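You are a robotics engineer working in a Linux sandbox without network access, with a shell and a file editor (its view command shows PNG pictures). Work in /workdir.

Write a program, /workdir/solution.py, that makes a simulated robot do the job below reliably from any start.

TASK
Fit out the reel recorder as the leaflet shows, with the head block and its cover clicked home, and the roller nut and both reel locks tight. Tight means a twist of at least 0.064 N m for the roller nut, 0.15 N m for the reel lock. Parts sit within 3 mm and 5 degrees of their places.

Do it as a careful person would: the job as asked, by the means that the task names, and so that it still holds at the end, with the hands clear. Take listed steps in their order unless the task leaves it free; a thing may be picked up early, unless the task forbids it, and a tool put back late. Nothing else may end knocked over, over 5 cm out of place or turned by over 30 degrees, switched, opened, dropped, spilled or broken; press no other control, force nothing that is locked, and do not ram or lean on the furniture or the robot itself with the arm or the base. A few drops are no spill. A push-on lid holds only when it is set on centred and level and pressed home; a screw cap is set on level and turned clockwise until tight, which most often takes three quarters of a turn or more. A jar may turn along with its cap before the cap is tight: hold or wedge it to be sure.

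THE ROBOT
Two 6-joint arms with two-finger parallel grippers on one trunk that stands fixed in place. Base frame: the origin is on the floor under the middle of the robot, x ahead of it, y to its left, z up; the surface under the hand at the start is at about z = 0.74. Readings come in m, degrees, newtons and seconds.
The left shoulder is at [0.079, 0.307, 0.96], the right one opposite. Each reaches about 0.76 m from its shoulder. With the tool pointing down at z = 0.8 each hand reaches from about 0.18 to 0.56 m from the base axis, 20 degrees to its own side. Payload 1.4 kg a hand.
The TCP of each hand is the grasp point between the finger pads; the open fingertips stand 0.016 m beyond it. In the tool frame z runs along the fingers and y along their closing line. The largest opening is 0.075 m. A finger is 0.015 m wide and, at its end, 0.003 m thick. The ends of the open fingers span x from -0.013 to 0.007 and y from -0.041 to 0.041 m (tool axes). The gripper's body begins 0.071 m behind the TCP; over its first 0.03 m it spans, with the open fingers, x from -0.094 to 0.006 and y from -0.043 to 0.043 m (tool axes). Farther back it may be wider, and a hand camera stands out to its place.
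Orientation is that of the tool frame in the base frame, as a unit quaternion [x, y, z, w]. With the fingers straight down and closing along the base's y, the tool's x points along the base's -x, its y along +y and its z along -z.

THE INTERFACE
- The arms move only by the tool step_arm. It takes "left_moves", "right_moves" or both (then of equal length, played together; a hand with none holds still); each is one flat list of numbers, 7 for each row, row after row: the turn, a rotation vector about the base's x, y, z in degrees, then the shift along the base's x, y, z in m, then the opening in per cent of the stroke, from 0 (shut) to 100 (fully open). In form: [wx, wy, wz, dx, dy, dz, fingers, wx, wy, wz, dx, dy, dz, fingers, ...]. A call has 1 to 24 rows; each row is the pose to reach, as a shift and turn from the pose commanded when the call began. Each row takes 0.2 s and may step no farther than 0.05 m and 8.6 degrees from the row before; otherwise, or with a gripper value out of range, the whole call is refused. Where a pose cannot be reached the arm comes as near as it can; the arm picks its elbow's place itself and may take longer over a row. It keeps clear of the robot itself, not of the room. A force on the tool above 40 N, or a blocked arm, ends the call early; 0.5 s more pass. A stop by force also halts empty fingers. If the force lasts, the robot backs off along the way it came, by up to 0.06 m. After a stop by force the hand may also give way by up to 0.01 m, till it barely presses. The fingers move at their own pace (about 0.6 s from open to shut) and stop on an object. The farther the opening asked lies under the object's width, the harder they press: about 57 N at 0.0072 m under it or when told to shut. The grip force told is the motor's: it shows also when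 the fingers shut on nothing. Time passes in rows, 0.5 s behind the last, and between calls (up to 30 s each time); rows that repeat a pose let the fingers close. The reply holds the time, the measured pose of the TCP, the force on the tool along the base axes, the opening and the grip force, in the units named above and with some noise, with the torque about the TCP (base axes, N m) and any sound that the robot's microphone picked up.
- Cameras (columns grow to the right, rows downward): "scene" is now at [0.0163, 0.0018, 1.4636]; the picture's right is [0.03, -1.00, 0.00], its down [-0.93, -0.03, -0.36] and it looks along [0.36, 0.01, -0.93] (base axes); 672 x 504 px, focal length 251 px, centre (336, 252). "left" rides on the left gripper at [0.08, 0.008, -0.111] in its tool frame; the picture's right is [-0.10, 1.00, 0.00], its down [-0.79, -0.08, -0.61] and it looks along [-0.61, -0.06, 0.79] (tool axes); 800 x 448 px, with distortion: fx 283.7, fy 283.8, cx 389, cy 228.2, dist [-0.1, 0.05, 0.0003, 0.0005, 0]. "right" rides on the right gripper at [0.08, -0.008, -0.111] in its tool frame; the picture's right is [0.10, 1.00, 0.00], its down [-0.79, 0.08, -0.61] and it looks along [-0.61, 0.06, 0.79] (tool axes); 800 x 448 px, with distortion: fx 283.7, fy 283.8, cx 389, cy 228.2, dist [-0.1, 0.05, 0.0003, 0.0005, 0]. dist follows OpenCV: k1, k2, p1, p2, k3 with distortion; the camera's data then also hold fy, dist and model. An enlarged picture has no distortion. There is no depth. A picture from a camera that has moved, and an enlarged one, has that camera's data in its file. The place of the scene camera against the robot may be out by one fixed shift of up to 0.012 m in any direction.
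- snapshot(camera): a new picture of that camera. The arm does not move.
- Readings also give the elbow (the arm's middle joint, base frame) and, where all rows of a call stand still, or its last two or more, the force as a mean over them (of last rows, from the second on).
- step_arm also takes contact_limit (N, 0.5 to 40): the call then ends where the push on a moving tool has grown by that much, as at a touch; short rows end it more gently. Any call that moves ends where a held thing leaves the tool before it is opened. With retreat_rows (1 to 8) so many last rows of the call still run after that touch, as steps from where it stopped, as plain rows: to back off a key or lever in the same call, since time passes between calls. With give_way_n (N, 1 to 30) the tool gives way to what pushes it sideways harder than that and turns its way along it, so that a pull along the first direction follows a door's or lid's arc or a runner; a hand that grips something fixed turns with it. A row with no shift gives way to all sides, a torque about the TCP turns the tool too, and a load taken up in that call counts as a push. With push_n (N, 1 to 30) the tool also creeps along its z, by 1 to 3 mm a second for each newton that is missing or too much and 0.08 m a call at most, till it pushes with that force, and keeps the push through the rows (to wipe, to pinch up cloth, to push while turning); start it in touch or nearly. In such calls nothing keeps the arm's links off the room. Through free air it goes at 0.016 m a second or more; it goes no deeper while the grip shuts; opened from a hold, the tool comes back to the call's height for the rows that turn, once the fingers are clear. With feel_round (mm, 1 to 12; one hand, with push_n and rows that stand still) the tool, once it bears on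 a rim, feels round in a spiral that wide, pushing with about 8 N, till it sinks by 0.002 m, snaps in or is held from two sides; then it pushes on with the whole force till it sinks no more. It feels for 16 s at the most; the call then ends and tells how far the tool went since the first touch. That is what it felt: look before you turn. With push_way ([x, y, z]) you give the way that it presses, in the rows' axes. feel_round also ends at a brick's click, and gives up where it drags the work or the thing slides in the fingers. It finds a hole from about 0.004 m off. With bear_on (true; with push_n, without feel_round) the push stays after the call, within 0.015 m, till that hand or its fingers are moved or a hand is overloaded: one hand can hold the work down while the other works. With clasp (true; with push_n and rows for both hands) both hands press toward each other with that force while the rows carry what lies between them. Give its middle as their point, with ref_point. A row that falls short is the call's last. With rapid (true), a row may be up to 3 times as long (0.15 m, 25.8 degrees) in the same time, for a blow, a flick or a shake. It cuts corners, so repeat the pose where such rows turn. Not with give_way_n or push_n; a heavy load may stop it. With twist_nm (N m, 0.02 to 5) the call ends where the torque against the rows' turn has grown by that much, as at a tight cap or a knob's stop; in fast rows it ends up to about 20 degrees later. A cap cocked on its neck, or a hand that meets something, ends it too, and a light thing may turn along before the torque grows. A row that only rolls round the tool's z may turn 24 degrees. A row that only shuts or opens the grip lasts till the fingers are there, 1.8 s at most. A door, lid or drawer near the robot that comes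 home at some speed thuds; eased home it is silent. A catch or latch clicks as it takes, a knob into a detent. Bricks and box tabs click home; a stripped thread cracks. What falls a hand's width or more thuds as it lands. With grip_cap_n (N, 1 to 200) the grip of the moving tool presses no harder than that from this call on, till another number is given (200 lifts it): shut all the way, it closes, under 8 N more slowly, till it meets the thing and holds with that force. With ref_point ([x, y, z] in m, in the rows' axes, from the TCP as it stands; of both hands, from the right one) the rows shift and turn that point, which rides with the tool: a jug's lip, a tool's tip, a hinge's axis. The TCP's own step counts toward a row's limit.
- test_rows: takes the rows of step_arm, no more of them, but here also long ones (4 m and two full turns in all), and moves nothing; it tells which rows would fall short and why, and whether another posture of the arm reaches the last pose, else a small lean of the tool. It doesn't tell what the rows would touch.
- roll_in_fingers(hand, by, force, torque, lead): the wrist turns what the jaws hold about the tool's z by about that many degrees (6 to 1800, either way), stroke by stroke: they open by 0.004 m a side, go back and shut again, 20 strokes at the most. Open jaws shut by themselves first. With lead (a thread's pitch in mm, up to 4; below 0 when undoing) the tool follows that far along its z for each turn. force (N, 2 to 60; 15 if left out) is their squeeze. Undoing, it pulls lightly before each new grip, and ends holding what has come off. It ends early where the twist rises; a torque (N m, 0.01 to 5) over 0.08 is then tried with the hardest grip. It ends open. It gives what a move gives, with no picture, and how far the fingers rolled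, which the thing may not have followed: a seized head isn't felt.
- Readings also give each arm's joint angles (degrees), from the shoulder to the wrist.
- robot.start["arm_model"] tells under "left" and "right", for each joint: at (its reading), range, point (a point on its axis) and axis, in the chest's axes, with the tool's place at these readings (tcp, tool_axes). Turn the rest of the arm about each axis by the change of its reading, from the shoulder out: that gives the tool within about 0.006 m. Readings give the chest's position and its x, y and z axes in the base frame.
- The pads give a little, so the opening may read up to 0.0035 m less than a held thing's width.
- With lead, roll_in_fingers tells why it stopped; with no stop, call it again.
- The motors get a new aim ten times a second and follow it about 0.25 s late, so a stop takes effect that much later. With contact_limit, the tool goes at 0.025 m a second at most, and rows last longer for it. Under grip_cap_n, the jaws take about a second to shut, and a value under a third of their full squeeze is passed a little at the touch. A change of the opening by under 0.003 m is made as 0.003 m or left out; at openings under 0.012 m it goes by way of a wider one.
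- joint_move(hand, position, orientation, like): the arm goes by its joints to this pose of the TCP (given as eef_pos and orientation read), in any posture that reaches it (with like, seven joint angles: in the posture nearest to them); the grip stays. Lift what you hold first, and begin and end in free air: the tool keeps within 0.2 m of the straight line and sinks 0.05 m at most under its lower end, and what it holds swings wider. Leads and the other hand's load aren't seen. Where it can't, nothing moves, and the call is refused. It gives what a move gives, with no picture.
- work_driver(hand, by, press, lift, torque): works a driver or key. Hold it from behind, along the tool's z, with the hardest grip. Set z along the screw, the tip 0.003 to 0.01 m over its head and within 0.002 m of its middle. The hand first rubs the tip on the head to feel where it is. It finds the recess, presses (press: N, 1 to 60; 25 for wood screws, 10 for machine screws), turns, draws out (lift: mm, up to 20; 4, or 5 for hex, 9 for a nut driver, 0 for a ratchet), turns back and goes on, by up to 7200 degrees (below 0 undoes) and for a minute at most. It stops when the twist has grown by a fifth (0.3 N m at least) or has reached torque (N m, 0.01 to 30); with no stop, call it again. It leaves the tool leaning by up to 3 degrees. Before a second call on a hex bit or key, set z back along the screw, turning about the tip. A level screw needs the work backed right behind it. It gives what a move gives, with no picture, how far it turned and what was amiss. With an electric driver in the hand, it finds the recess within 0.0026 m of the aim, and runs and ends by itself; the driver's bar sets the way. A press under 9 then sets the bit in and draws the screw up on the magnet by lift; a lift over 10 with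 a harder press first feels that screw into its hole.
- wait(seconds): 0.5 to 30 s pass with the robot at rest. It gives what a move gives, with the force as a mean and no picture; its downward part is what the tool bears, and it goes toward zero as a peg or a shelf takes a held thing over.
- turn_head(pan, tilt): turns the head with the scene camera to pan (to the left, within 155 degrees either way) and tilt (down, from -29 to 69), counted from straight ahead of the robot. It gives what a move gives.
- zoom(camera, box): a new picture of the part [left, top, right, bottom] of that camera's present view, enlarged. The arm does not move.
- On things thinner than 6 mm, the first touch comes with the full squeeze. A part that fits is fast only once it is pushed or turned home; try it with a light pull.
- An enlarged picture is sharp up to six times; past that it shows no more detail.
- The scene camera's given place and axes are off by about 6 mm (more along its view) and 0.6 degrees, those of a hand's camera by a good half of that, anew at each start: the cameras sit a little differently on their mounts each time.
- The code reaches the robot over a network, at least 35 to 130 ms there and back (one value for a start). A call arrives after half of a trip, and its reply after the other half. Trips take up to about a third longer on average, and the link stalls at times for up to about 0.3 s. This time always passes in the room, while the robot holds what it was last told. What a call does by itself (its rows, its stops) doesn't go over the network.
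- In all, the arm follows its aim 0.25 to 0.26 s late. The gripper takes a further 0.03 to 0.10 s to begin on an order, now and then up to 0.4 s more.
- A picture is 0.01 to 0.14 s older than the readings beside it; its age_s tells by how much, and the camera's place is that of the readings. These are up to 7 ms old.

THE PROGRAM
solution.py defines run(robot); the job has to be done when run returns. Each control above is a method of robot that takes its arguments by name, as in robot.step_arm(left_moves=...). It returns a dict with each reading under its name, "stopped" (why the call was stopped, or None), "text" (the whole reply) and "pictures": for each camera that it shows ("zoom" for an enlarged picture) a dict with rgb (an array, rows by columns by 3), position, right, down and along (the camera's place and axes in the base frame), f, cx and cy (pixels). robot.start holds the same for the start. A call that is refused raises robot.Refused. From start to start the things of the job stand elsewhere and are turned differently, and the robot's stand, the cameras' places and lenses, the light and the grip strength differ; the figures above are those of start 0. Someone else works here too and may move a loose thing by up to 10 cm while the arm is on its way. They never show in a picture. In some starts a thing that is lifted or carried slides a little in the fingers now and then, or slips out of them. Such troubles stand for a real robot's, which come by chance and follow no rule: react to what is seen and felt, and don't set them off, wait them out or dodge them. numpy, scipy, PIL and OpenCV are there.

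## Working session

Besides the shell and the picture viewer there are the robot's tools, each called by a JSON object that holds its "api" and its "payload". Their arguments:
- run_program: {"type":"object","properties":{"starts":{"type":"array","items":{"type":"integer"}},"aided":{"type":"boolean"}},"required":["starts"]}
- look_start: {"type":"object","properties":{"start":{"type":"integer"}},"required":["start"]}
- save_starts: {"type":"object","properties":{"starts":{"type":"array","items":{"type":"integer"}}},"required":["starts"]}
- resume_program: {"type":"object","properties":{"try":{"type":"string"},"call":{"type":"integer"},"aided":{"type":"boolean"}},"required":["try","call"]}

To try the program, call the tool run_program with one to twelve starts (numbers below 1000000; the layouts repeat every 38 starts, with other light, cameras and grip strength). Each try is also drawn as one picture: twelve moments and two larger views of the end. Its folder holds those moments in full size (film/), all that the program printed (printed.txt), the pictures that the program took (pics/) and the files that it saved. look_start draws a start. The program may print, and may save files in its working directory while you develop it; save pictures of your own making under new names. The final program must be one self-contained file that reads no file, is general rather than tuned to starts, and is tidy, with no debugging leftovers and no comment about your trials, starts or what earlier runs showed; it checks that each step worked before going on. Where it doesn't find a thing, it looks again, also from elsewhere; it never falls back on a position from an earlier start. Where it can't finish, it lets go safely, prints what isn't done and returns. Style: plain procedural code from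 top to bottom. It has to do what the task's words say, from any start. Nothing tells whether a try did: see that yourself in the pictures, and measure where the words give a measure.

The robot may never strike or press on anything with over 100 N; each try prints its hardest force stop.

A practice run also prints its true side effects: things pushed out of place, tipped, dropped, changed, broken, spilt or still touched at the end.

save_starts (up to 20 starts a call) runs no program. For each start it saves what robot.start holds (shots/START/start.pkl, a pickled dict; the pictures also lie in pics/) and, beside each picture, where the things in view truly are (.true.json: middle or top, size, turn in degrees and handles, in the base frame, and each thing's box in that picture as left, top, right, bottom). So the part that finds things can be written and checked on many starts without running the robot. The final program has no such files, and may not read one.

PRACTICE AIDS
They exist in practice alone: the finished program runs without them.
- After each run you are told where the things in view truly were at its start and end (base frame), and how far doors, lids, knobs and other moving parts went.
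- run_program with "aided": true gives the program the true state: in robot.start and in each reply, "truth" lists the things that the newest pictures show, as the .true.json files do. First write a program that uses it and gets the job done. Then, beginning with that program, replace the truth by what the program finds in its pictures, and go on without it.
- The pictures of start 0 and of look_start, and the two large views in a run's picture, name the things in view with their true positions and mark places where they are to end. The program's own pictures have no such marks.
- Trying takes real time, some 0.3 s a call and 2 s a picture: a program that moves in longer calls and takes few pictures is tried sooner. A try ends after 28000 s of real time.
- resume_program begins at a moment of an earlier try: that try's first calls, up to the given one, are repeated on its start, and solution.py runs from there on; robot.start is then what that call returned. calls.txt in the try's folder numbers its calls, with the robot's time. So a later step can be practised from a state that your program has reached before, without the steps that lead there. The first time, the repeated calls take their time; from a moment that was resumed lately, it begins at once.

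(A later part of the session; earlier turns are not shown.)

```bash
cd /workdir; cat src/a_geometry.py src/c_vision.py src/d_arm.py
```

```text
import itertools
import math
import re
from types import SimpleNamespace

import cv2
import numpy as np
from scipy.ndimage import map_coordinates
from scipy.optimize import least_squares
from scipy.spatial import ConvexHull
from scipy.spatial.transform import Rotation

MM = 0.001
DEG = math.pi / 180
HANDS = ("left", "right")
JOINT_AXES = (2, 1, 1, 1, 0, 2)
JOINT_SCATTER = np.array([0.13, 0.2, 0.25, 0.17, 0.13, 0.13]) * DEG
JOINT_STIFFNESS = np.array([80, 80, 80, 20, 10, 10])
STROKE = 0.075
LEAST_BEND = 10 * DEG
RELAY_COST = 7.0
DRAG_COST = 8.0
HOVER = 0.004
GIVE = 0.00015
BLOCKED = 0.007
TABLE_HEIGHT = 0.74
HEAD_POSES = ((7, 58), (-8, 62), (22, 55), (7, 48), (7, 68))
inv = np.linalg.inv
norm = np.linalg.norm


# ---------------------------------------------------------------- poses (4 x 4)

def frame(rotation=None, place=None):
    pose = np.eye(4)
    if rotation is not None:
        pose[:3, :3] = rotation
    if place is not None:
        pose[:3, 3] = place
    return pose


def shift(x, y, z):
    return frame(place=[x, y, z])


def turn(axis, angle):
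    return frame(Rotation.from_euler(axis, angle).as_matrix())


def apply(pose, points):
    return np.asarray(points) @ pose[:3, :3].T + pose[:3, 3]


def from_twist(twist):
    return frame(Rotation.from_rotvec(twist[3:]).as_matrix(), twist[:3])


def to_twist(pose):
    return np.r_[pose[:3, 3], Rotation.from_matrix(pose[:3, :3]).as_rotvec()]


def gap(start, end):
    """The shift and the turn, in base axes, that lead from one pose to another."""
    spin = Rotation.from_matrix(end[:3, :3] @ start[:3, :3].T).as_rotvec()
    return np.r_[end[:3, 3] - start[:3, 3], spin]


def moved(pose, step):
    return frame(Rotation.from_rotvec(step[3:]).as_matrix() @ pose[:3, :3], pose[:3, 3] + step[:3])


def heading(pose):
    return math.atan2(pose[1, 0], pose[0, 0])


def lean(pose):
    return math.acos(min(1.0, pose[2, 2]))


def wrap(angle, period=2 * math.pi):
    return (angle + period / 2) % period - period / 2


def upright(x, y, z, yaw=0.0):
    return shift(x, y, z) @ turn("z", yaw)


# ---------------------------------------------------------------- pictures

def prepare(picture):
    """A picture with its camera's pose and its colours on a scale that light does not change."""
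    axes = np.array([picture["right"], picture["down"], picture["along"]], float).T
    rgb = np.asarray(picture["rgb"], np.float32)
    return SimpleNamespace(
        pose=frame(Rotation.from_matrix(axes).as_matrix(), picture["position"]),
        focal=np.array([picture["f"], picture.get("fy", picture["f"])]),
        centre=np.array([picture["cx"], picture["cy"]]) - 0.5, dist=picture.get("dist"),
        size=np.array(rgb.shape[1::-1]), rgb=cv2.GaussianBlur(rgb, (0, 0), 0.8))


def pixels(view, points):
    """Where points, given in the camera's frame, show in the picture."""
    flat = points[..., :2] / np.maximum(points[..., 2:], 0.005)
    if view.dist is not None:
        k1, k2, p1, p2 = view.dist[:4]
        x, y = flat[..., 0], flat[..., 1]
        r2 = x * x + y * y
        scale = 1 + k1 * r2 + k2 * r2 * r2
        flat = np.stack([x * scale + 2 * p1 * x * y + p2 * (r2 + 2 * x * x),
                         y * scale + p1 * (r2 + 2 * y * y) + 2 * p2 * x * y], -1)
    return flat * view.focal + view.centre


def colours_at(image, spots):
    spots = np.asarray(spots, np.float32)
    return cv2.remap(image, spots[..., 0], spots[..., 1], cv2.INTER_LINEAR, borderMode=cv2.BORDER_REPLICATE)


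def covered(points, eye, shape):
    """Which points lie behind a solid of the shape, seen from the eye."""
    hidden = np.zeros(len(points), bool)
    rays = points - eye
    reach = 1 - 0.6 * MM / norm(rays, axis=1)
    for piece in shape:
        if piece.planes is None:
            continue
        rate = rays @ piece.planes[:, :3].T
        height = piece.planes[:, :3] @ eye + piece.planes[:, 3] + 0.1 * MM
        crossing = -height / np.where(np.abs(rate) < 1e-12, 1e-12, rate)
        enters = np.where(rate < 0, crossing, 0).max(1)
        leaves = np.where(rate >= 0, crossing, 9).min(1)
        hidden |= enters < np.minimum(leaves, reach)
    return hidden


def silhouette(points):
    """Which corners of a convex solid, given in the camera's frame, lie on its outline."""
    ahead = points.mean(0) / norm(points.mean(0))
    right = np.cross([0, 1, 0], ahead)
    flat = np.c_[points @ right, points @ np.cross(ahead, right)] / np.maximum(points @ ahead, 0.001)[:, None]
    return cv2.convexHull((flat * 1000).astype(np.float32), clockwise=True, returnPoints=False).ravel()


def outline(view, shape, pose, blockers=(), spacing=4.0):
    """Points on the visible edges of a shape, with their pixels and outward normals.

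    The pose leads from the shape's frame to the camera's; blockers are in the camera's frame.
    """
    eye = inv(pose)[:3, 3]
    starts, ends, dark = [], [], []
    for piece in shape:
        ring, seen = piece.points, apply(pose, piece.points)
        if piece.dark is None or seen[:, 2].max() < 0.03:
            continue
        if piece.planes is not None:
            ring = ring[silhouette(seen)]
        elif np.cross(ring[1] - ring[0], eye - ring[0])[2] < 0:
            ring = ring - [0, 0, piece.lip]
        count = len(ring) - (not piece.closed)
        starts.append(ring[:count])
        ends.append(np.roll(ring, -1, 0)[:count])
        dark.append(np.full(count, piece.dark))
    if not starts:
        return SimpleNamespace(points=np.zeros((0, 3)), spots=np.zeros((0, 2)), normals=np.zeros((0, 2)), dark=np.zeros(0))
    starts, ends, dark = np.vstack(starts), np.vstack(ends), np.concatenate(dark)
    depth = np.maximum(norm((starts + ends) / 2 - eye, axis=1), 0.08)
    total = np.r_[0, np.cumsum(norm(ends - starts, axis=1) * view.focal[0] / depth)]
    marks = np.arange(spacing / 2, total[-1], spacing)
    index = np.searchsorted(total, marks) - 1
    runs = (ends - starts)[index]
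    points = starts[index] + runs * ((marks - total[index]) / np.diff(total)[index])[:, None]
    seen = apply(pose, points)
    spots = pixels(view, seen)
    along = pixels(view, apply(pose, points + runs * 0.001)) - spots
    normals = np.c_[-along[:, 1], along[:, 0]] / (norm(along, axis=1)[:, None] + 1e-12)
    keep = (seen[:, 2] > 0.03) & (spots > 3).all(1) & (spots < view.size - 4).all(1)
    keep[keep] = ~covered(points[keep], eye, shape) & ~covered(seen[keep], np.zeros(3), blockers)
    return SimpleNamespace(points=points[keep], spots=spots[keep], normals=normals[keep], dark=dark[index][keep])


def edge_strength(inner, outer, dark):
    """How much two colours differ, in the sense that is expected."""
    change = (outer - inner) / ((outer + inner) / 2 + 25)
    level = (outer.min(-1) - inner.min(-1)) / ((outer.min(-1) + inner.min(-1)) / 2 + 25)
    tint = change - change.mean(-1, keepdims=True)
    either = np.sqrt((change ** 2).mean(-1) + 3 * (tint ** 2).mean(-1))
    return np.where(dark == 0, either, level * dark)


def find_edges(view, edge, reach):
    """For each outline point: the offset along its normal to the best edge, and its strength."""
    steps = np.arange(-math.ceil(reach) - 2, math.ceil(reach) + 2.1, 0.5)
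    lines = edge.spots[:, None] + edge.normals[:, None] * steps[None, :, None]
    sideways = edge.normals[:, None, ::-1] * [1, -1]
    profile = sum(colours_at(view.rgb, lines + k * sideways) for k in (-1, 0, 1)) / 3
    inner, outer, steps = profile[:, :-4], profile[:, 4:], steps[2:-2]
    strength = edge_strength(inner, outer, edge.dark[:, None])
    slope = np.where(edge.dark[:, None] == 0, norm(outer - inner, axis=2), (outer.min(2) - inner.min(2)) * edge.dark[:, None])
    peak = (slope[:, 1:-1] >= slope[:, :-2]) & (slope[:, 1:-1] > slope[:, 2:])
    merit = np.tanh(strength[:, 1:-1] / 0.25) * np.exp(-0.7 * (steps[1:-1] / reach) ** 2) * peak
    best = merit.argmax(1) + 1
    rows = np.arange(len(best))
    before, here, after = (slope[rows, best + k] for k in (-1, 0, 1))
    fine = np.clip(0.5 * (before - after) / np.minimum(before - 2 * here + after, -1e-6), -1, 1)
    return steps[best] + 0.5 * fine, np.where(merit.max(1) > 0, strength[rows, best], 0)


def refine(views, shape, pose, spread, blockers=(), reaches=(6, 4, 2.5, 1.5, 1.0), prior=None):
    """Fits a shape's pose in the camera's frame to the edges in views taken from one place.

    Spread is how far (shift, turn; in the shape's axes) it may lie from the prior; reaches are
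    the search lengths in thousandths of a radian times four, about one plain pixel each.
    """
    prior = pose if prior is None else prior
    nudges = [from_twist(1e-5 * unit) for unit in np.eye(6)]
    share = count = 0
    information = np.diag(1 / np.square(spread))
    for reach in reaches:
        found = []
        for view in views:
            edge = outline(view, shape, pose, blockers)
            if len(edge.points):
                span = max(1.5, reach * view.focal[0] / 284)
                offsets, strength = find_edges(view, edge, span)
                goals = edge.spots + edge.normals * offsets[:, None]
                found.append((view, edge, goals, np.tanh(strength / 0.15) * (strength > 0.04), span))
        if not found:
            return SimpleNamespace(pose=pose, share=0.0, count=0, doubt=np.array(spread))
        for _ in range(4):
            information = np.diag(1 / np.square(spread))
            pull = -information @ to_twist(inv(prior) @ pose)
            good = count = 0
            for view, edge, goals, trust, span in found:
                misses = [((goals - pixels(view, apply(pose @ nudge, edge.points))) * edge.normals).sum(1)
                          for nudge in [np.eye(4)] + nudges]
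                slopes = (misses[0][:, None] - np.array(misses[1:]).T) / 1e-5
                width = max(0.6, span / 3)
                weights = trust / (1 + (misses[0] / width) ** 2) ** 2 / (2 * width) ** 2
                information = information + slopes.T @ (slopes * weights[:, None])
                pull = pull + slopes.T @ (weights * misses[0])
                good += ((np.abs(misses[0]) < 0.8 + view.focal[0] / 1200) & (trust > 0)).sum()
                count += len(trust)
            pose = pose @ from_twist(np.linalg.solve(information, pull))
        share = good / count
    return SimpleNamespace(pose=pose, share=share, count=count, doubt=np.sqrt(np.diag(inv(information))))


def scan(view, shape, pose, reach, step, yaws=(0.0,), blockers=(), keep=3):
    """Slides and turns a shape in its own plane; gives the poses whose outline fits best."""
    ticks = np.arange(-reach, reach + step / 2, step)
    grid = np.stack([*np.meshgrid(ticks, ticks), np.zeros((len(ticks),) * 2)], -1).reshape(-1, 3)
    half = max(1.0, 0.7 * step * view.focal[0] / norm(pose[:3, 3]))
    smooth = cv2.GaussianBlur(view.rgb, (0, 0), 0.6 * half)
    results = []
    for yaw in yaws:
        turned = pose @ turn("z", yaw)
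        edge = outline(view, shape, turned, blockers, 2.0)
        if len(edge.points) < 8:
            continue
        pick = np.linspace(0, len(edge.points) - 1, min(120, len(edge.points))).astype(int)
        spots = pixels(view, apply(turned, edge.points[pick])[None] + (grid @ pose[:3, :3].T)[:, None])
        reach_out = edge.normals[pick] * half
        strength = edge_strength(colours_at(smooth, spots - reach_out), colours_at(smooth, spots + reach_out), edge.dark[pick])
        inside = (spots > 0).all(2) & (spots < view.size).all(2)
        score = (np.tanh(strength / 0.3) * inside).mean(1).reshape(len(ticks), -1).astype(np.float32)
        peaks = np.flatnonzero(score >= cv2.dilate(score, np.ones((5, 5), np.uint8)))
        for index in peaks[np.argsort(-score.ravel()[peaks])[:keep]]:
            results.append((score.ravel()[index], pose @ shift(*grid[index]) @ turn("z", yaw)))
    results.sort(key=lambda result: -result[0])
    return [result[1] for result in results[:keep]]


# ---------------------------------------------------------------- the arms' geometry
# Six angles describe an arm: swing, shoulder, elbow, wrist pitch, wrist side tilt and roll.

def axis_turns(axis, angles):
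    first, second = (axis + 1) % 3, (axis + 2) % 3
    poses = np.zeros(np.shape(angles) + (4, 4))
    poses[..., axis, axis] = poses[..., 3, 3] = 1
    poses[..., first, first] = poses[..., second, second] = np.cos(angles)
    poses[..., second, first], poses[..., first, second] = np.sin(angles), -np.sin(angles)
    return poses


def joint_frames(arm, angles):
    """The frames of the six joints and of the tool, for one set of angles or many."""
    out, upper, fore, wrist = arm.lengths
    links = (arm.base, (out, 0, 0), (0, 0, upper), (0, 0, fore), (0, 0, wrist), (0, 0, 0))
    pose, frames = np.eye(4), []
    for index, (link, axis) in enumerate(zip(links, JOINT_AXES)):
        pose = pose @ shift(*link) @ axis_turns(axis, np.asarray(angles)[..., index])
        frames.append(pose)
    return frames + [pose @ shift(*arm.tip)]


def forward(arm, angles):
    return joint_frames(arm, angles)[-1]


def inverse(arm, poses, least_bend=0.0):
    """The angles for one tool pose or many; the elbow bends the least where a pose is too far."""
    out, upper, fore, wrist = arm.lengths
    centre = poses[..., :3, 3] - poses[..., :3, :3] @ arm.tip - arm.base
    swing = np.arctan2(centre[..., 1], centre[..., 0])
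    local = axis_turns(2, -swing) @ poses
    pitch = np.arctan2(local[..., 0, 2], local[..., 2, 2]) % (2 * math.pi)
    far = np.hypot(centre[..., 0], centre[..., 1]) - out - wrist * np.sin(pitch)
    high = centre[..., 2] - wrist * np.cos(pitch)
    elbow = np.arccos(np.clip((far ** 2 + high ** 2 - upper ** 2 - fore ** 2) / (2 * upper * fore), -1, math.cos(least_bend)))
    shoulder = np.arctan2(far, high) - np.arctan2(fore * np.sin(elbow), upper + fore * np.cos(elbow))
    side = -np.arcsin(np.clip(local[..., 1, 2], -1, 1))
    roll = np.arctan2(local[..., 1, 0], local[..., 1, 1])
    return np.stack([swing, shoulder, elbow, pitch - shoulder - elbow, side, roll], -1)


def read_pose(reply, hand):
    return frame(Rotation.from_quat(reply[f"{hand}_orientation"]).as_matrix(), reply[f"{hand}_eef_pos"])


def make_arm(start, hand):
    model = start["arm_model"][hand]
    points, axes, ranges, readings = (np.delete(model[key], 2, 0) for key in ("point", "axis", "range", "at"))
    wrist = points[4] + axes[4] * ((points[5] - points[4]) @ axes[4])
    arm = SimpleNamespace(
        hand=hand, base=np.array(start["chest position"]) + [*points[0, :2], points[1, 2]],
        lengths=[norm((points[1] - points[0])[:2]), norm(points[2] - points[1]), norm(points[3] - points[2]), norm(wrist - points[3])],
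        tip=np.array(model["tool_axes"]) @ (model["tcp"] - wrist))
    arm.angles = inverse(arm, read_pose(start, hand))
    own_axes = [pose[:3, axis] for pose, axis in zip(joint_frames(arm, arm.angles), JOINT_AXES)]
    arm.scale = np.sign((own_axes * axes).sum(1)) * DEG
    arm.zero = arm.angles - arm.scale * readings
    arm.limits = np.sort(arm.zero + arm.scale * ranges.T, axis=0)
    arm.stuck, arm.adrift, arm.hold = np.zeros(6), False, None
    arm.aim, arm.fingers, arm.opening, arm.held = arm.angles.copy(), 100.0, start[f"{hand}_opening"], None
    arm.offsets, arm.sag = np.zeros(6), np.zeros(3)
    arm.given_mount = inv(read_pose(start, hand)) @ prepare(start["pictures"][hand]).pose
    arm.mount, arm.mount_share = arm.given_mount, 0.0
    return arm


def tool_pose(arm, angles=None):
    """Where the tool truly is, by the present calibration."""
    return shift(*arm.sag) @ forward(arm, (arm.angles if angles is None else angles) + arm.offsets)


def angles_for(arm, poses):
    return inverse(arm, shift(*-arm.sag) @ poses) - arm.offsets


def within_reach(arm, poses, least_bend):
    """Angles for poses that may be too far, and are then fallen short of."""
    angles = inverse(arm, shift(*-arm.sag) @ poses, least_bend + max(0.0, arm.offsets[2])) - arm.offsets
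    return np.clip(angles, arm.limits[0] + 2 * DEG, arm.limits[1] - 2 * DEG)


def jacobian(arm, angles, point):
    """How a point that rides with the tool shifts, and how the tool turns, with each joint."""
    frames = joint_frames(arm, angles + arm.offsets)
    axes = np.array([pose[:3, axis] for pose, axis in zip(frames, JOINT_AXES)])
    levers = point - arm.sag - np.array([pose[:3, 3] for pose in frames[:6]])
    return np.vstack([np.cross(axes, levers).T, axes.T])


def update_angles(arm, angles, pose, doubt):
    """Takes on angles, known so well, after matching them to a pose as the motors read it."""
    sharpness = 1 / np.array([0.05 * MM] * 3 + [0.08 * DEG] * 3)
    slopes = jacobian(arm, angles, tool_pose(arm, angles)[:3, 3]) * sharpness[:, None]
    miss = gap(forward(arm, angles), pose) * sharpness
    arm.angles = angles + np.linalg.solve(slopes.T @ slopes + np.eye(6) / doubt ** 2, slopes.T @ miss)


def held_pose(arm):
    return tool_pose(arm) @ arm.holding


def has_part(arm):
    """Whether the fingers are still as far apart as the part is wide."""
    return abs(arm.opening - arm.hold.width) < 0.005
```

```bash
cd /workdir; cat src/e_motion.py src/f_looking.py src/h_survey.py
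```

```text
# ---------------------------------------------------------------- moving
# Each joint trails its aim by its friction, so every aim is set that much ahead.

def lead_for(angles, sense):
    friction = np.array([0.3, 0.85 + 0.75 * abs(math.sin(angles[1])), 0.75, 0.6, 0.6, 0.55])
    return (sense * friction - [0, 0.15, 0.15, 0, 0, 0]) * DEG


def listen(job, reply):
    job.clicked = job.clicked or re.search(r"heard:.*(snap|click)", reply["text"]) is not None
    return reply


def take_readings(job, reply):
    job.reply = listen(job, reply)
    for arm in job.arms:
        angles = arm.zero + arm.scale * np.delete(reply[f"{arm.hand}_joint angles"], 2)
        update_angles(arm, angles, read_pose(reply, arm.hand), 0.06 * DEG)
        arm.opening = reply[f"{arm.hand}_opening"]
    return reply


def rest(job, seconds=0.5):
    return take_readings(job, job.robot.wait(seconds=seconds))


def row_lengths(arm, path, stride, sweep):
    poses = forward(arm, path)
    steps = np.array([gap(before, after) for before, after in zip(poses, poses[1:])])
    return np.maximum(norm(steps[:, :3], axis=1) / stride, norm(steps[:, 3:], axis=1) / sweep)


def send(job, arm, aims, **options):
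    """Plays joint aims as rows, and tells whether they ran to their end."""
    aims = np.vstack([arm.aim, np.clip(aims, arm.limits[0] + 0.5 * DEG, arm.limits[1] - 0.5 * DEG)])
    while (lengths := row_lengths(arm, aims, 0.047, 8.2 * DEG)).max() > 1:
        long = np.flatnonzero(lengths > 1)
        aims = np.insert(aims, long + 1, (aims[long] + aims[long + 1]) / 2, 0)
    for batch in np.array_split(aims[1:], math.ceil((len(aims) - 1) / 24)):
        origin = forward(arm, arm.aim)
        steps = [gap(origin, pose) for pose in forward(arm, batch)]
        rows = [float(value) for step in steps for value in (*step[3:] / DEG, *step[:3], arm.fingers)]
        reply = take_readings(job, job.robot.step_arm(**{f"{arm.hand}_moves": rows}, **options))
        arm.aim = batch[-1]
        trace(job, arm, "send", len(batch), options)  # DEV
        if reply["stopped"] or "out of reach" in reply["text"]:
            for each in job.arms:
                each.aim, each.adrift = each.angles.copy(), True
            return False
    return True


def take_bearings(job, arm):
    """After a call has ended early the commanded pose is unknown: sets it anew, in free air."""
    if not arm.adrift:
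        return
    pose = forward(arm, arm.angles)
    try:
        reply = job.robot.joint_move(hand=arm.hand, position=pose[:3, 3].tolist(), like=list(job.reply[f"{arm.hand}_joint angles"]),
                                     orientation=Rotation.from_matrix(pose[:3, :3]).as_quat().tolist())
    except job.robot.Refused:
        return
    arm.aim, arm.adrift = arm.angles.copy(), False
    take_readings(job, reply)
    trace(job, arm, "bearings")  # DEV


def bearing(arm, angles, force):
    """How far the joints' springs must be wound for the finger tips to exert a force."""
    return jacobian(arm, angles, apply(tool_pose(arm, angles), [0, 0, 0.012]))[:3].T @ force / JOINT_STIFFNESS


def follow(job, arm, path, stride=0.035, hold=1, down=0.0, **options):
    """Leads the arm through a list of joint angles and eases it in at the end, bearing down so hard."""
    path = np.vstack([arm.angles, path])
    path = np.vstack([path[:1]] + [np.linspace(before, after, 5)[1:] for before, after in zip(path, path[1:])])
    marks = np.r_[0, np.cumsum(row_lengths(arm, path, stride, min(7 * DEG, stride * 4)) + 1e-9)]
    count = math.ceil(marks[-1])
    stops = marks[-1] / count * np.r_[0.4, np.arange(1, count), count - 0.3, count]
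    goals = np.array([np.interp(stops, marks, column) for column in path.T]).T
    anchor, sense, aims = path[0], np.zeros(6), []
    for goal in goals:
        moving = np.abs(goal - anchor) > 0.02 * DEG
        sense, anchor = np.where(moving, np.sign(goal - anchor), sense), np.where(moving, goal, anchor)
        aims.append(goal + lead_for(goal, sense) + arm.stuck * (arm.stuck * sense > 0) + bearing(arm, goal, [0, 0, -down]))
    done = send(job, arm, aims + aims[-1:] * hold, **options)
    stayed = np.abs(arm.angles - path[0]) < 0.06 * DEG
    arm.stuck = stayed * sense * np.minimum(np.maximum(arm.stuck * sense, 0) + 0.15 * DEG, 0.6 * DEG)
    return done


def straight(job, arm, goal, stride=0.02, **options):
    """Moves the tool along a straight line."""
    here = tool_pose(arm)
    step = gap(here, goal)
    count = math.ceil(norm(step[:3]) / 0.01 + norm(step[3:]) / 0.1) + 1
    poses = np.array([moved(here, step * part) for part in np.linspace(0, 1, count + 1)[1:]])
    return follow(job, arm, within_reach(arm, poses, LEAST_BEND / 2), stride, **options)


def nudge(job, arm, miss, weights, point):
    """Takes out a miss (shift of a point, turn) with the joints that can do it most exactly."""
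    slopes, miss = weights @ jacobian(arm, arm.angles, point), weights @ miss
    best = None
    for joints in itertools.product((False, True), repeat=6):
        used = slopes * joints
        change = np.linalg.solve(used.T @ used + np.eye(6) / (8 * DEG) ** 2, used.T @ miss)
        cost = ((used @ change - miss) ** 2).sum() + ((used * JOINT_SCATTER) ** 2).sum()
        if any(joints) and (best is None or cost < best[0]):
            best = cost, change
    follow(job, arm, [arm.angles + best[1]], 0.01, hold=2)


def settle(job, arm, goal, riding, allowed, slant=(0, 0), tries=8):
    """Brings a frame that rides with the tool to a goal.

    Allowed are the misses across, in height, in tilt and in heading; with a slant, a miss
    across counts from the line that rises at that slant from the goal.
    """
    weights = np.diag(1 / np.array(allowed)[[0, 0, 1, 2, 2, 3]])
    weights[:2, 2] = -np.array(slant) / allowed[0]
    for attempt in range(tries + 1):
        here = tool_pose(arm) @ riding
        miss = gap(here, goal)
        sizes = weights @ miss
        note("  settle", attempt, sizes * np.array(allowed)[[0, 0, 1, 2, 2, 3]] * [1e3, 1e3, 1e3, 57, 57, 57])  # DEV
        if max(norm(sizes[:2]), abs(sizes[2]), norm(sizes[3:5]), abs(sizes[5])) < 1 + attempt / 16:
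            return attempt
        if attempt < tries:
            nudge(job, arm, miss, weights, here[:3, 3])
    return tries + 1


def press(job, arm, angles, force):
    """Bears down with about this force where the arm has these angles; the joints' springs give the force."""
    wound = bearing(arm, angles, [0, 0, -force])
    aim = angles + wound + lead_for(angles, np.clip(wound * JOINT_STIFFNESS / 0.3, -1, 1)) * (force > 0)
    return send(job, arm, list(np.linspace(arm.aim, aim, 4)[1:]) + [aim] * 2)


def grip(job, arm, opening, **options):
    """Sets the fingers and waits for them, while the arm pushes no way."""
    arm.fingers = float(np.clip(100 * opening / STROKE, 0, 100))
    send(job, arm, [arm.angles] * (3 if opening else 6), **options)


# ---------------------------------------------------------------- looking with the hands' cameras

def look(job, arm):
    """A picture from a hand's camera, placed by the present calibration."""
    view = prepare(listen(job, job.robot.snapshot(camera=arm.hand))["pictures"][arm.hand])
    view.pose = tool_pose(arm) @ arm.mount
    view.hand = placed(hand_shape(arm.opening), inv(arm.mount))
    return view


def enlarge(job, camera, view, points, most=5.0):
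    """An enlarged picture of what lies round these points (base frame)."""
    spots = pixels(view, apply(inv(view.pose), points))
    scale = np.clip(1 / (np.ptp(spots, axis=0) / view.size).max(), 1, most)
    half = view.size / scale / 2
    middle = np.clip((spots.min(0) + spots.max(0)) / 2, half, view.size - half)
    box = [int(value) for value in (*middle - half, *middle + half)]
    close = prepare(listen(job, job.robot.zoom(camera=camera, box=box))["pictures"]["zoom"])
    close.pose = view.pose
    return close


def box_corners(kind, spare=0.0):
    half = (kind.half + spare) / MM
    return np.vstack([rectangle(0, 0, *half, z) for z in (-spare / MM, (kind.height + spare) / MM)]) * MM


def fit_mount(arm, view):
    """Finds from the open fingers in a picture where the camera truly sits on the hand."""
    shape, prior = finger_shape(arm.opening), inv(arm.given_mount)
    for seed in ((0, 0, 0), (0, 3, 0), (0, -3, 0), (3, 0, 3), (-3, 0, -3), (3, 0, -3), (-3, 0, 3)):
        fit = refine([view], shape, prior @ shift(*np.array(seed) * MM), [0.004] * 3 + [0.003] * 3, (), (12, 8, 6, 4, 2.5, 1.5, 1), prior)
        if fit.share > arm.mount_share:
            arm.mount, arm.mount_share = inv(fit.pose), fit.share
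        if arm.mount_share > 0.9:
            break


def plain_shape(kind):
    """A reel may turn and is a mere drum when it is not the thing looked for."""
    return PLAIN_REEL if kind.round and kind.period else kind.shape


def deck_shape(job):
    """The deck with all that has been fitted to it."""
    return DECK + [piece for part in job.parts if part.seated for piece in placed(plain_shape(part.kind), part.seat)]


def sight_deck(job, view, reach=0.0, blockers=()):
    """Fits the deck in a hand's picture, in the camera's frame; None where it does not show.

    Edges that run side by side can hold a fit a little off, so it is shaken to see if it settles better.
    """
    shape, guess, blockers = deck_shape(job), inv(view.pose) @ job.recorder, view.hand + list(blockers)
    spread = [0.02] * 3 + [0.06] * 3
    fit = refine([view], shape, guess, spread, blockers, (10, 8, 6, 4, 2.5, 1.5, 1))
    if reach and fit.share < 0.8:
        for seed in scan(view, shape, guess, reach, 0.003, np.arange(-6, 7, 3) * DEG, blockers):
            fit = max(fit, refine([view], shape, seed, spread, blockers, (10, 8, 6, 4, 2.5, 1.5, 1)), key=lambda each: each.share)
    for step in np.array([(2, 2, 2), (-2, -2, 2), (2, -2, -2), (-2, 2, -2)]) * MM:
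        if fit.share < 0.93:
            fit = max(fit, refine([view], shape, fit.pose @ shift(*step), spread, blockers, (8, 5, 3, 2, 1), guess), key=lambda each: each.share)
    note("  deck", round(fit.share, 2), fit.count, tw(inv(guess) @ fit.pose), fit.doubt * [1e3, 1e3, 1e3, 57, 57, 57])  # DEV
    return fit if fit.share > 0.58 and fit.count > 60 else None


def calibrate(job, arm, view, fit):
    """Adds a sighting of the deck, and fits both arms' joint offsets and sag and the recorder's place to all of them."""
    job.sightings.append((arm, arm.angles.copy(), fit))
    spread = np.r_[[0.01, 0.01, 2 * DEG], 2 * ([1.5 * DEG] * 6 + [0.001, 0.001, 0.006])]

    def use(values):
        x, y, yaw = job.surveyed + values[:3] * spread[:3]
        job.recorder = upright(x, y, job.table + DECK_HEIGHT, yaw)
        for each, own in zip(job.arms, (values * spread)[3:].reshape(2, 9)):
            each.offsets, each.sag = own[:6], own[6:]

    def misses(values):
        use(values)
        found = [to_twist(inv(tool_pose(each, angles)) @ job.recorder @ inv(each.mount @ seen.pose))
                 / np.hypot([0.001] * 3 + [0.3 * DEG] * 3, seen.doubt[[0, 0, 2, 3, 3, 5]]) for each, angles, seen in job.sightings]
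        return np.concatenate(found + [values])

    job.calibration = least_squares(misses, job.calibration, loss="soft_l1", f_scale=2.0, max_nfev=8).x
    use(job.calibration)
    view.pose = tool_pose(arm) @ arm.mount


def likeness(colours, table, colour):
    """How well colours match one that is given against the table's."""
    ratio = np.log((colours + 2) / (table + 2))
    tints = np.stack([ratio.mean(-1), ratio[..., 0] - ratio[..., 1], ratio[..., 2] - ratio[..., 1]], -1)
    return np.exp(-0.5 * (((tints - colour) / (np.array([0.3, 0.1, 0.1]) + 0.17 * np.abs(colour))) ** 2).sum(-1))


def top_colour(view, kind, pose):
    """The colour of a part's top, if it has this pose in the camera's frame."""
    return np.median(colours_at(view.rgb, pixels(view, apply(pose, circle(0, 0, kind.ring, kind.height / MM)[None] * MM)))[0], 0)


def fit_part(view, kind, guess, spread, blockers, reach, yaws=(0.0,)):
    """The best fit of a part near a guess, both in the camera's frame."""
    seeds = [guess] + scan(view, kind.shape, guess, reach, max(0.0007, reach / 12), yaws, blockers)
    spread = [*spread[:5], spread[5] if kind.period else 1e-4]
    fits = [refine([view], kind.shape, seed, spread, blockers, (4, 3, 2, 1.5, 1, 0.6, 0.4)) for seed in seeds]
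    best = max(fits, key=lambda fit: fit.share).pose
    for step in (-0.005, 0.005):
        seed = shift(*best[:3, 3] / norm(best[:3, 3]) * step) @ best
        fits.append(refine([view], kind.shape, seed, spread, blockers, (2, 1.5, 1, 0.6, 0.4), best))
    return max(fits, key=lambda fit: fit.share)


# ---------------------------------------------------------------- finding things on the table

def recorder_body(job):
    return placed([slab(0, 0, 153, 111, -70, 1)], job.recorder, True)


def furniture(job):
    """What hides parts of the table."""
    card = LEAFLET[0].points / MM
    return (recorder_body(job) + placed(deck_shape(job), job.recorder, True)
            + placed([solid([card - [0, 3, 0], card + [0, 8, 0]])], job.leaflet, True))


def top_view(job, views, cell=0.002):
    """The table from straight above, pieced together from views taken at one place."""
    ticks = np.meshgrid(np.arange(0.12, 0.9, cell), np.arange(-0.7, 0.84, cell), indexing="ij")
    points = np.stack([*ticks, np.full(ticks[0].shape, job.table + 0.016)], -1)
    seen = apply(inv(views[0].pose), points).astype(np.float32)
    rgb, shown = np.zeros(points.shape, np.float32), np.zeros(ticks[0].shape, bool)
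    for view in views:
        spots = pixels(view, seen)
        inside = (spots > 1).all(-1) & (spots < view.size - 2).all(-1) & (norm(seen[..., :2], axis=-1) < 2 * seen[..., 2])
        rgb[inside], shown = colours_at(view.rgb, spots)[inside], shown | inside
    wood = rgb[shown & (rgb[..., 0] > 1.4 * rgb[..., 2]) & (rgb[..., 1] > 1.15 * rgb[..., 2]) & (rgb[..., 0] > 90)]
    table = np.median(wood if len(wood) else rgb.reshape(-1, 3), 0)
    return SimpleNamespace(views=views, eye=views[0].pose[:3, 3], points=points, rgb=rgb, shown=shown, cell=cell, table=table)


def patches(top, colour, radius, height, count, weight=1.0):
    """The places at this height where patches of this colour and size show best."""
    match = (likeness(top.rgb, top.table, colour) * top.shown).astype(np.float32)
    sigma = radius / top.cell
    score = (cv2.GaussianBlur(match, (0, 0), 0.6 * sigma) - cv2.GaussianBlur(match, (0, 0), 1.2 * sigma)) * weight
    peaks = np.flatnonzero((score >= cv2.dilate(score, np.ones((2 * int(sigma) + 1,) * 2, np.uint8))) & (score > 0.02))
    rays = top.points.reshape(-1, 3)[peaks[np.argsort(-score.ravel()[peaks])[:count]]] - top.eye
    return top.eye + rays * ((height - top.eye[2]) / rays[:, 2:])


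def sharpest(views, place):
    """Of the enlarged views, the one that has a place nearest to its middle; else the plain one."""
    off_middle = [np.abs(pixels(view, apply(inv(view.pose), place)) / view.size - 0.5).max() for view in views[1:]]
    return views[np.argmin([0.47] + off_middle)]


def find_recorder(job, view):
    """Fits the deck where it last stood, or else to each pair of dark discs that could be its turntables."""
    shape, into = deck_shape(job), inv(view.pose)

    def best_of(seeds):
        fits = [refine([view], shape, seed, [0.01, 0.01, 0.008, 0.01, 0.01, 0.05], (), (6, 4, 3, 2.5, 2, 1.5, 1)) for seed in seeds]
        note("recorder", [round(fit.share, 2) for fit in fits])  # DEV
        return max((fit for fit in fits if fit.share > 0.6), key=lambda fit: fit.share, default=None)

    if job.recorder is not None:
        guess = into @ job.recorder
        best = best_of([guess]) or best_of(scan(view, shape, guess, 0.12, 0.004, np.arange(-30, 31, 3) * DEG, keep=6))
    else:
        discs = patches(top_view(job, [view]), BLACK, 0.028, job.table + DECK_HEIGHT + 0.006, 14)[:, :2]
        best = best_of(into @ upright(*(one + two) / 2, job.table + DECK_HEIGHT, math.atan2(*(two - one)[::-1])) @ shift(0, -0.043, 0)
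                       for one, two in itertools.permutations(discs, 2) if abs(norm(two - one) - 0.154) < 0.012)
    return best and view.pose @ best.pose


def find_leaflet(job, view):
    """The card that leans behind the recorder: the middle of its lower edge."""
    into = inv(view.pose)
    guess = into @ upright(job.recorder[0, 3] + 0.24, job.recorder[1, 3], job.table, -90 * DEG)
    fits = [refine([view], LEAFLET, seed, [0.02, 0.02, 0.003, 0.01, 0.005, 0.06], placed(recorder_body(job), into), (6, 4, 3, 2, 1.5))
            for seed in scan(view, LEAFLET, guess, 0.24, 0.008, np.arange(-12, 13, 3) * DEG, keep=6)]
    best = max(fits, key=lambda fit: fit.share)
    note("leaflet", [round(fit.share, 2) for fit in fits])  # DEV
    pose = view.pose @ best.pose
    return upright(*pose[:2, 3], job.table, heading(pose)) if best.share > 0.45 else None


def find_parts(job, top, kind, blockers=()):
    """What may be parts of one kind on the table, as (sureness, kind, pose)."""
    radius, into = math.sqrt(kind.half.prod()), inv(top.views[0].pose)
    blockers = placed(furniture(job), into) + list(blockers)
    bare = cv2.GaussianBlur((likeness(top.rgb, top.table, WOOD) > 0.2).astype(np.float32), (0, 0), (radius + 0.01) / top.cell)
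    places = patches(top, kind.colour, radius, job.table + kind.height, 14, bare)
    found = []
    for place in places[~covered(apply(into, places), np.zeros(3), blockers)][:5]:
        view, yaws = sharpest(top.views, place), np.arange(0, kind.period or 1e-9, 6 * DEG)
        fit = fit_part(view, kind, into @ upright(*place[:2], job.table), [0.01, 0.01, 0.004, 0.01, 0.01, 0.06], blockers, 0.004 + radius / 2, yaws)
        match = likeness(top_colour(view, kind, fit.pose), top.table, kind.colour)
        pose = view.pose @ fit.pose
        ray = pose[:3, 3] - top.eye
        foot = top.eye + ray * (job.table - top.eye[2]) / ray[2]
        found.append((fit.share * match ** 0.25 * min(1, fit.count / 25), kind, upright(*foot, heading(pose))))
    return found


def assign(job, top, parts, blockers=()):
    """Gives each of these parts the surest find of its kind that lies on no other part."""
    finds = [find for name in {part.name for part in parts} for find in find_parts(job, top, KINDS[name], blockers)]
    for part in parts:
        part.pose = None
    for sureness, kind, pose in sorted(finds, key=lambda find: -find[0]):
        taken = any(norm((other.pose - pose)[:2, 3]) < 0.8 * (other.kind.half.min() + kind.half.min())
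                    for other in job.parts if other.pose is not None and not other.seated)
        part = next((part for part in parts if part.kind is kind and part.pose is None), None)
        if part and sureness > 0.5 and not taken:
            part.pose = pose
            note("found", part.name, round(sureness, 2), tw(pose)[[0, 1, 5]])  # DEV


def scene_view(job):
    """A picture from the head, with both arms out of the way."""
    for arm in job.arms:
        park(job, arm)
    view = prepare(job.robot.snapshot(camera="scene")["pictures"]["scene"])
    view.pose = job.scene_fix @ view.pose
    return view


def aim_head(job, pan, tilt):
    take_readings(job, job.robot.turn_head(pan=pan, tilt=tilt))


def survey_furniture(job):
    """Finds the recorder and the leaflet."""
    for pose in HEAD_POSES:
        aim_head(job, *pose)
        view = scene_view(job)
        seen = find_recorder(job, view)
        if seen is not None:
            job.recorder = upright(*seen[:2, 3], job.table + DECK_HEIGHT, heading(seen))
            level = shift(0, 0, job.recorder[2, 3] - seen[2, 3])
            job.scene_fix, view.pose = level @ job.scene_fix, level @ view.pose
            job.leaflet = find_leaflet(job, view)
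            if job.leaflet is not None:
                return True
    return False


def survey_parts(job, parts):
    view = scene_view(job)
    tiles = [enlarge(job, "scene", view, rectangle(x, y, 0.125, 0.19, job.table)) for x in (0.26, 0.48, 0.7) for y in (-0.44, -0.1, 0.24, 0.58)]
    assign(job, top_view(job, [view] + tiles), parts)


def loose_parts(job):
    return [part for part in job.parts if not part.seated and all(arm.held is not part for arm in job.arms)]


def lookout(job, arm, bearing_angle, distance, height, roll=0.0, pitch=0.0):
    """A picture from a hand that is held this far out from its arm's foot."""
    make_room(job, arm)
    travel(job, arm, upright(*arm.base[:2], job.table + height, bearing_angle) @ shift(distance, 0, 0) @ turn("z", roll) @ turn("y", math.pi - pitch))
    rest(job)
    return look(job, arm)


def find_again(job, part):
    """Looks over the whole table for all loose parts; then with the hands' cameras, also behind the recorder."""
    survey_parts(job, loose_parts(job))
    for arm, angle in itertools.product(job.arms, (0, 25, 50, -30)):
        if part.pose is None:
            view = lookout(job, arm, angle * DEG * (1 if arm.hand == "right" else -1), 0.43, 0.22, pitch=10 * DEG)
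            assign(job, top_view(job, [view]), [other for other in loose_parts(job) if other.pose is None], view.hand)
    return part.pose is not None


def calibrate_arms(job):
    """Shows the deck to each hand from several sides; all that the head has seen then moves with the recorder."""
    before = job.recorder
    job.surveyed, job.sightings, job.calibration[:3] = np.array([*before[:2, 3], heading(before)]), [], 0
    for arm in job.arms:
        toward = job.recorder[:2, 3] - arm.base[:2]
        for nearer, roll, pitch in ((0, 0, 0), (0.06, 60, 0), (0, -50, 10), (0.03, 0, 25), (0.08, 0, 10), (0.03, 30, 10), (0.03, -25, 0)):
            if sum(sighting[0] is arm for sighting in job.sightings) < 4:
                view = lookout(job, arm, math.atan2(toward[1], toward[0]), min(norm(toward) - 0.03, 0.42) - nearer, 0.18, roll * DEG, pitch * DEG)
                if arm.mount_share < 0.9 and not arm.held:
                    fit_mount(arm, view)
                    view.pose = tool_pose(arm) @ arm.mount
                fit = sight_deck(job, view, 0.035, held_blockers(arm))
                if fit:
                    calibrate(job, arm, view, fit)
        note("CALIB", arm.hand, arm.offsets / DEG, arm.sag * 1000, round(arm.mount_share, 2), tw(job.recorder))  # DEV
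    change = job.recorder @ inv(before)
    job.scene_fix, job.leaflet = change @ job.scene_fix, change @ job.leaflet
    return all(any(sighting[0] is arm for sighting in job.sightings) for arm in job.arms)


def follow_recorder(job):
    """Looks from the head whether the recorder has been moved, and if so measures it anew."""
    seen = find_recorder(job, scene_view(job))
    if seen is not None and (norm((seen - job.recorder)[:2, 3]) > 0.006 or abs(wrap(heading(seen) - heading(job.recorder))) > 2 * DEG):
        job.recorder = upright(*seen[:2, 3], job.table + DECK_HEIGHT, heading(seen))
        calibrate_arms(job)
```

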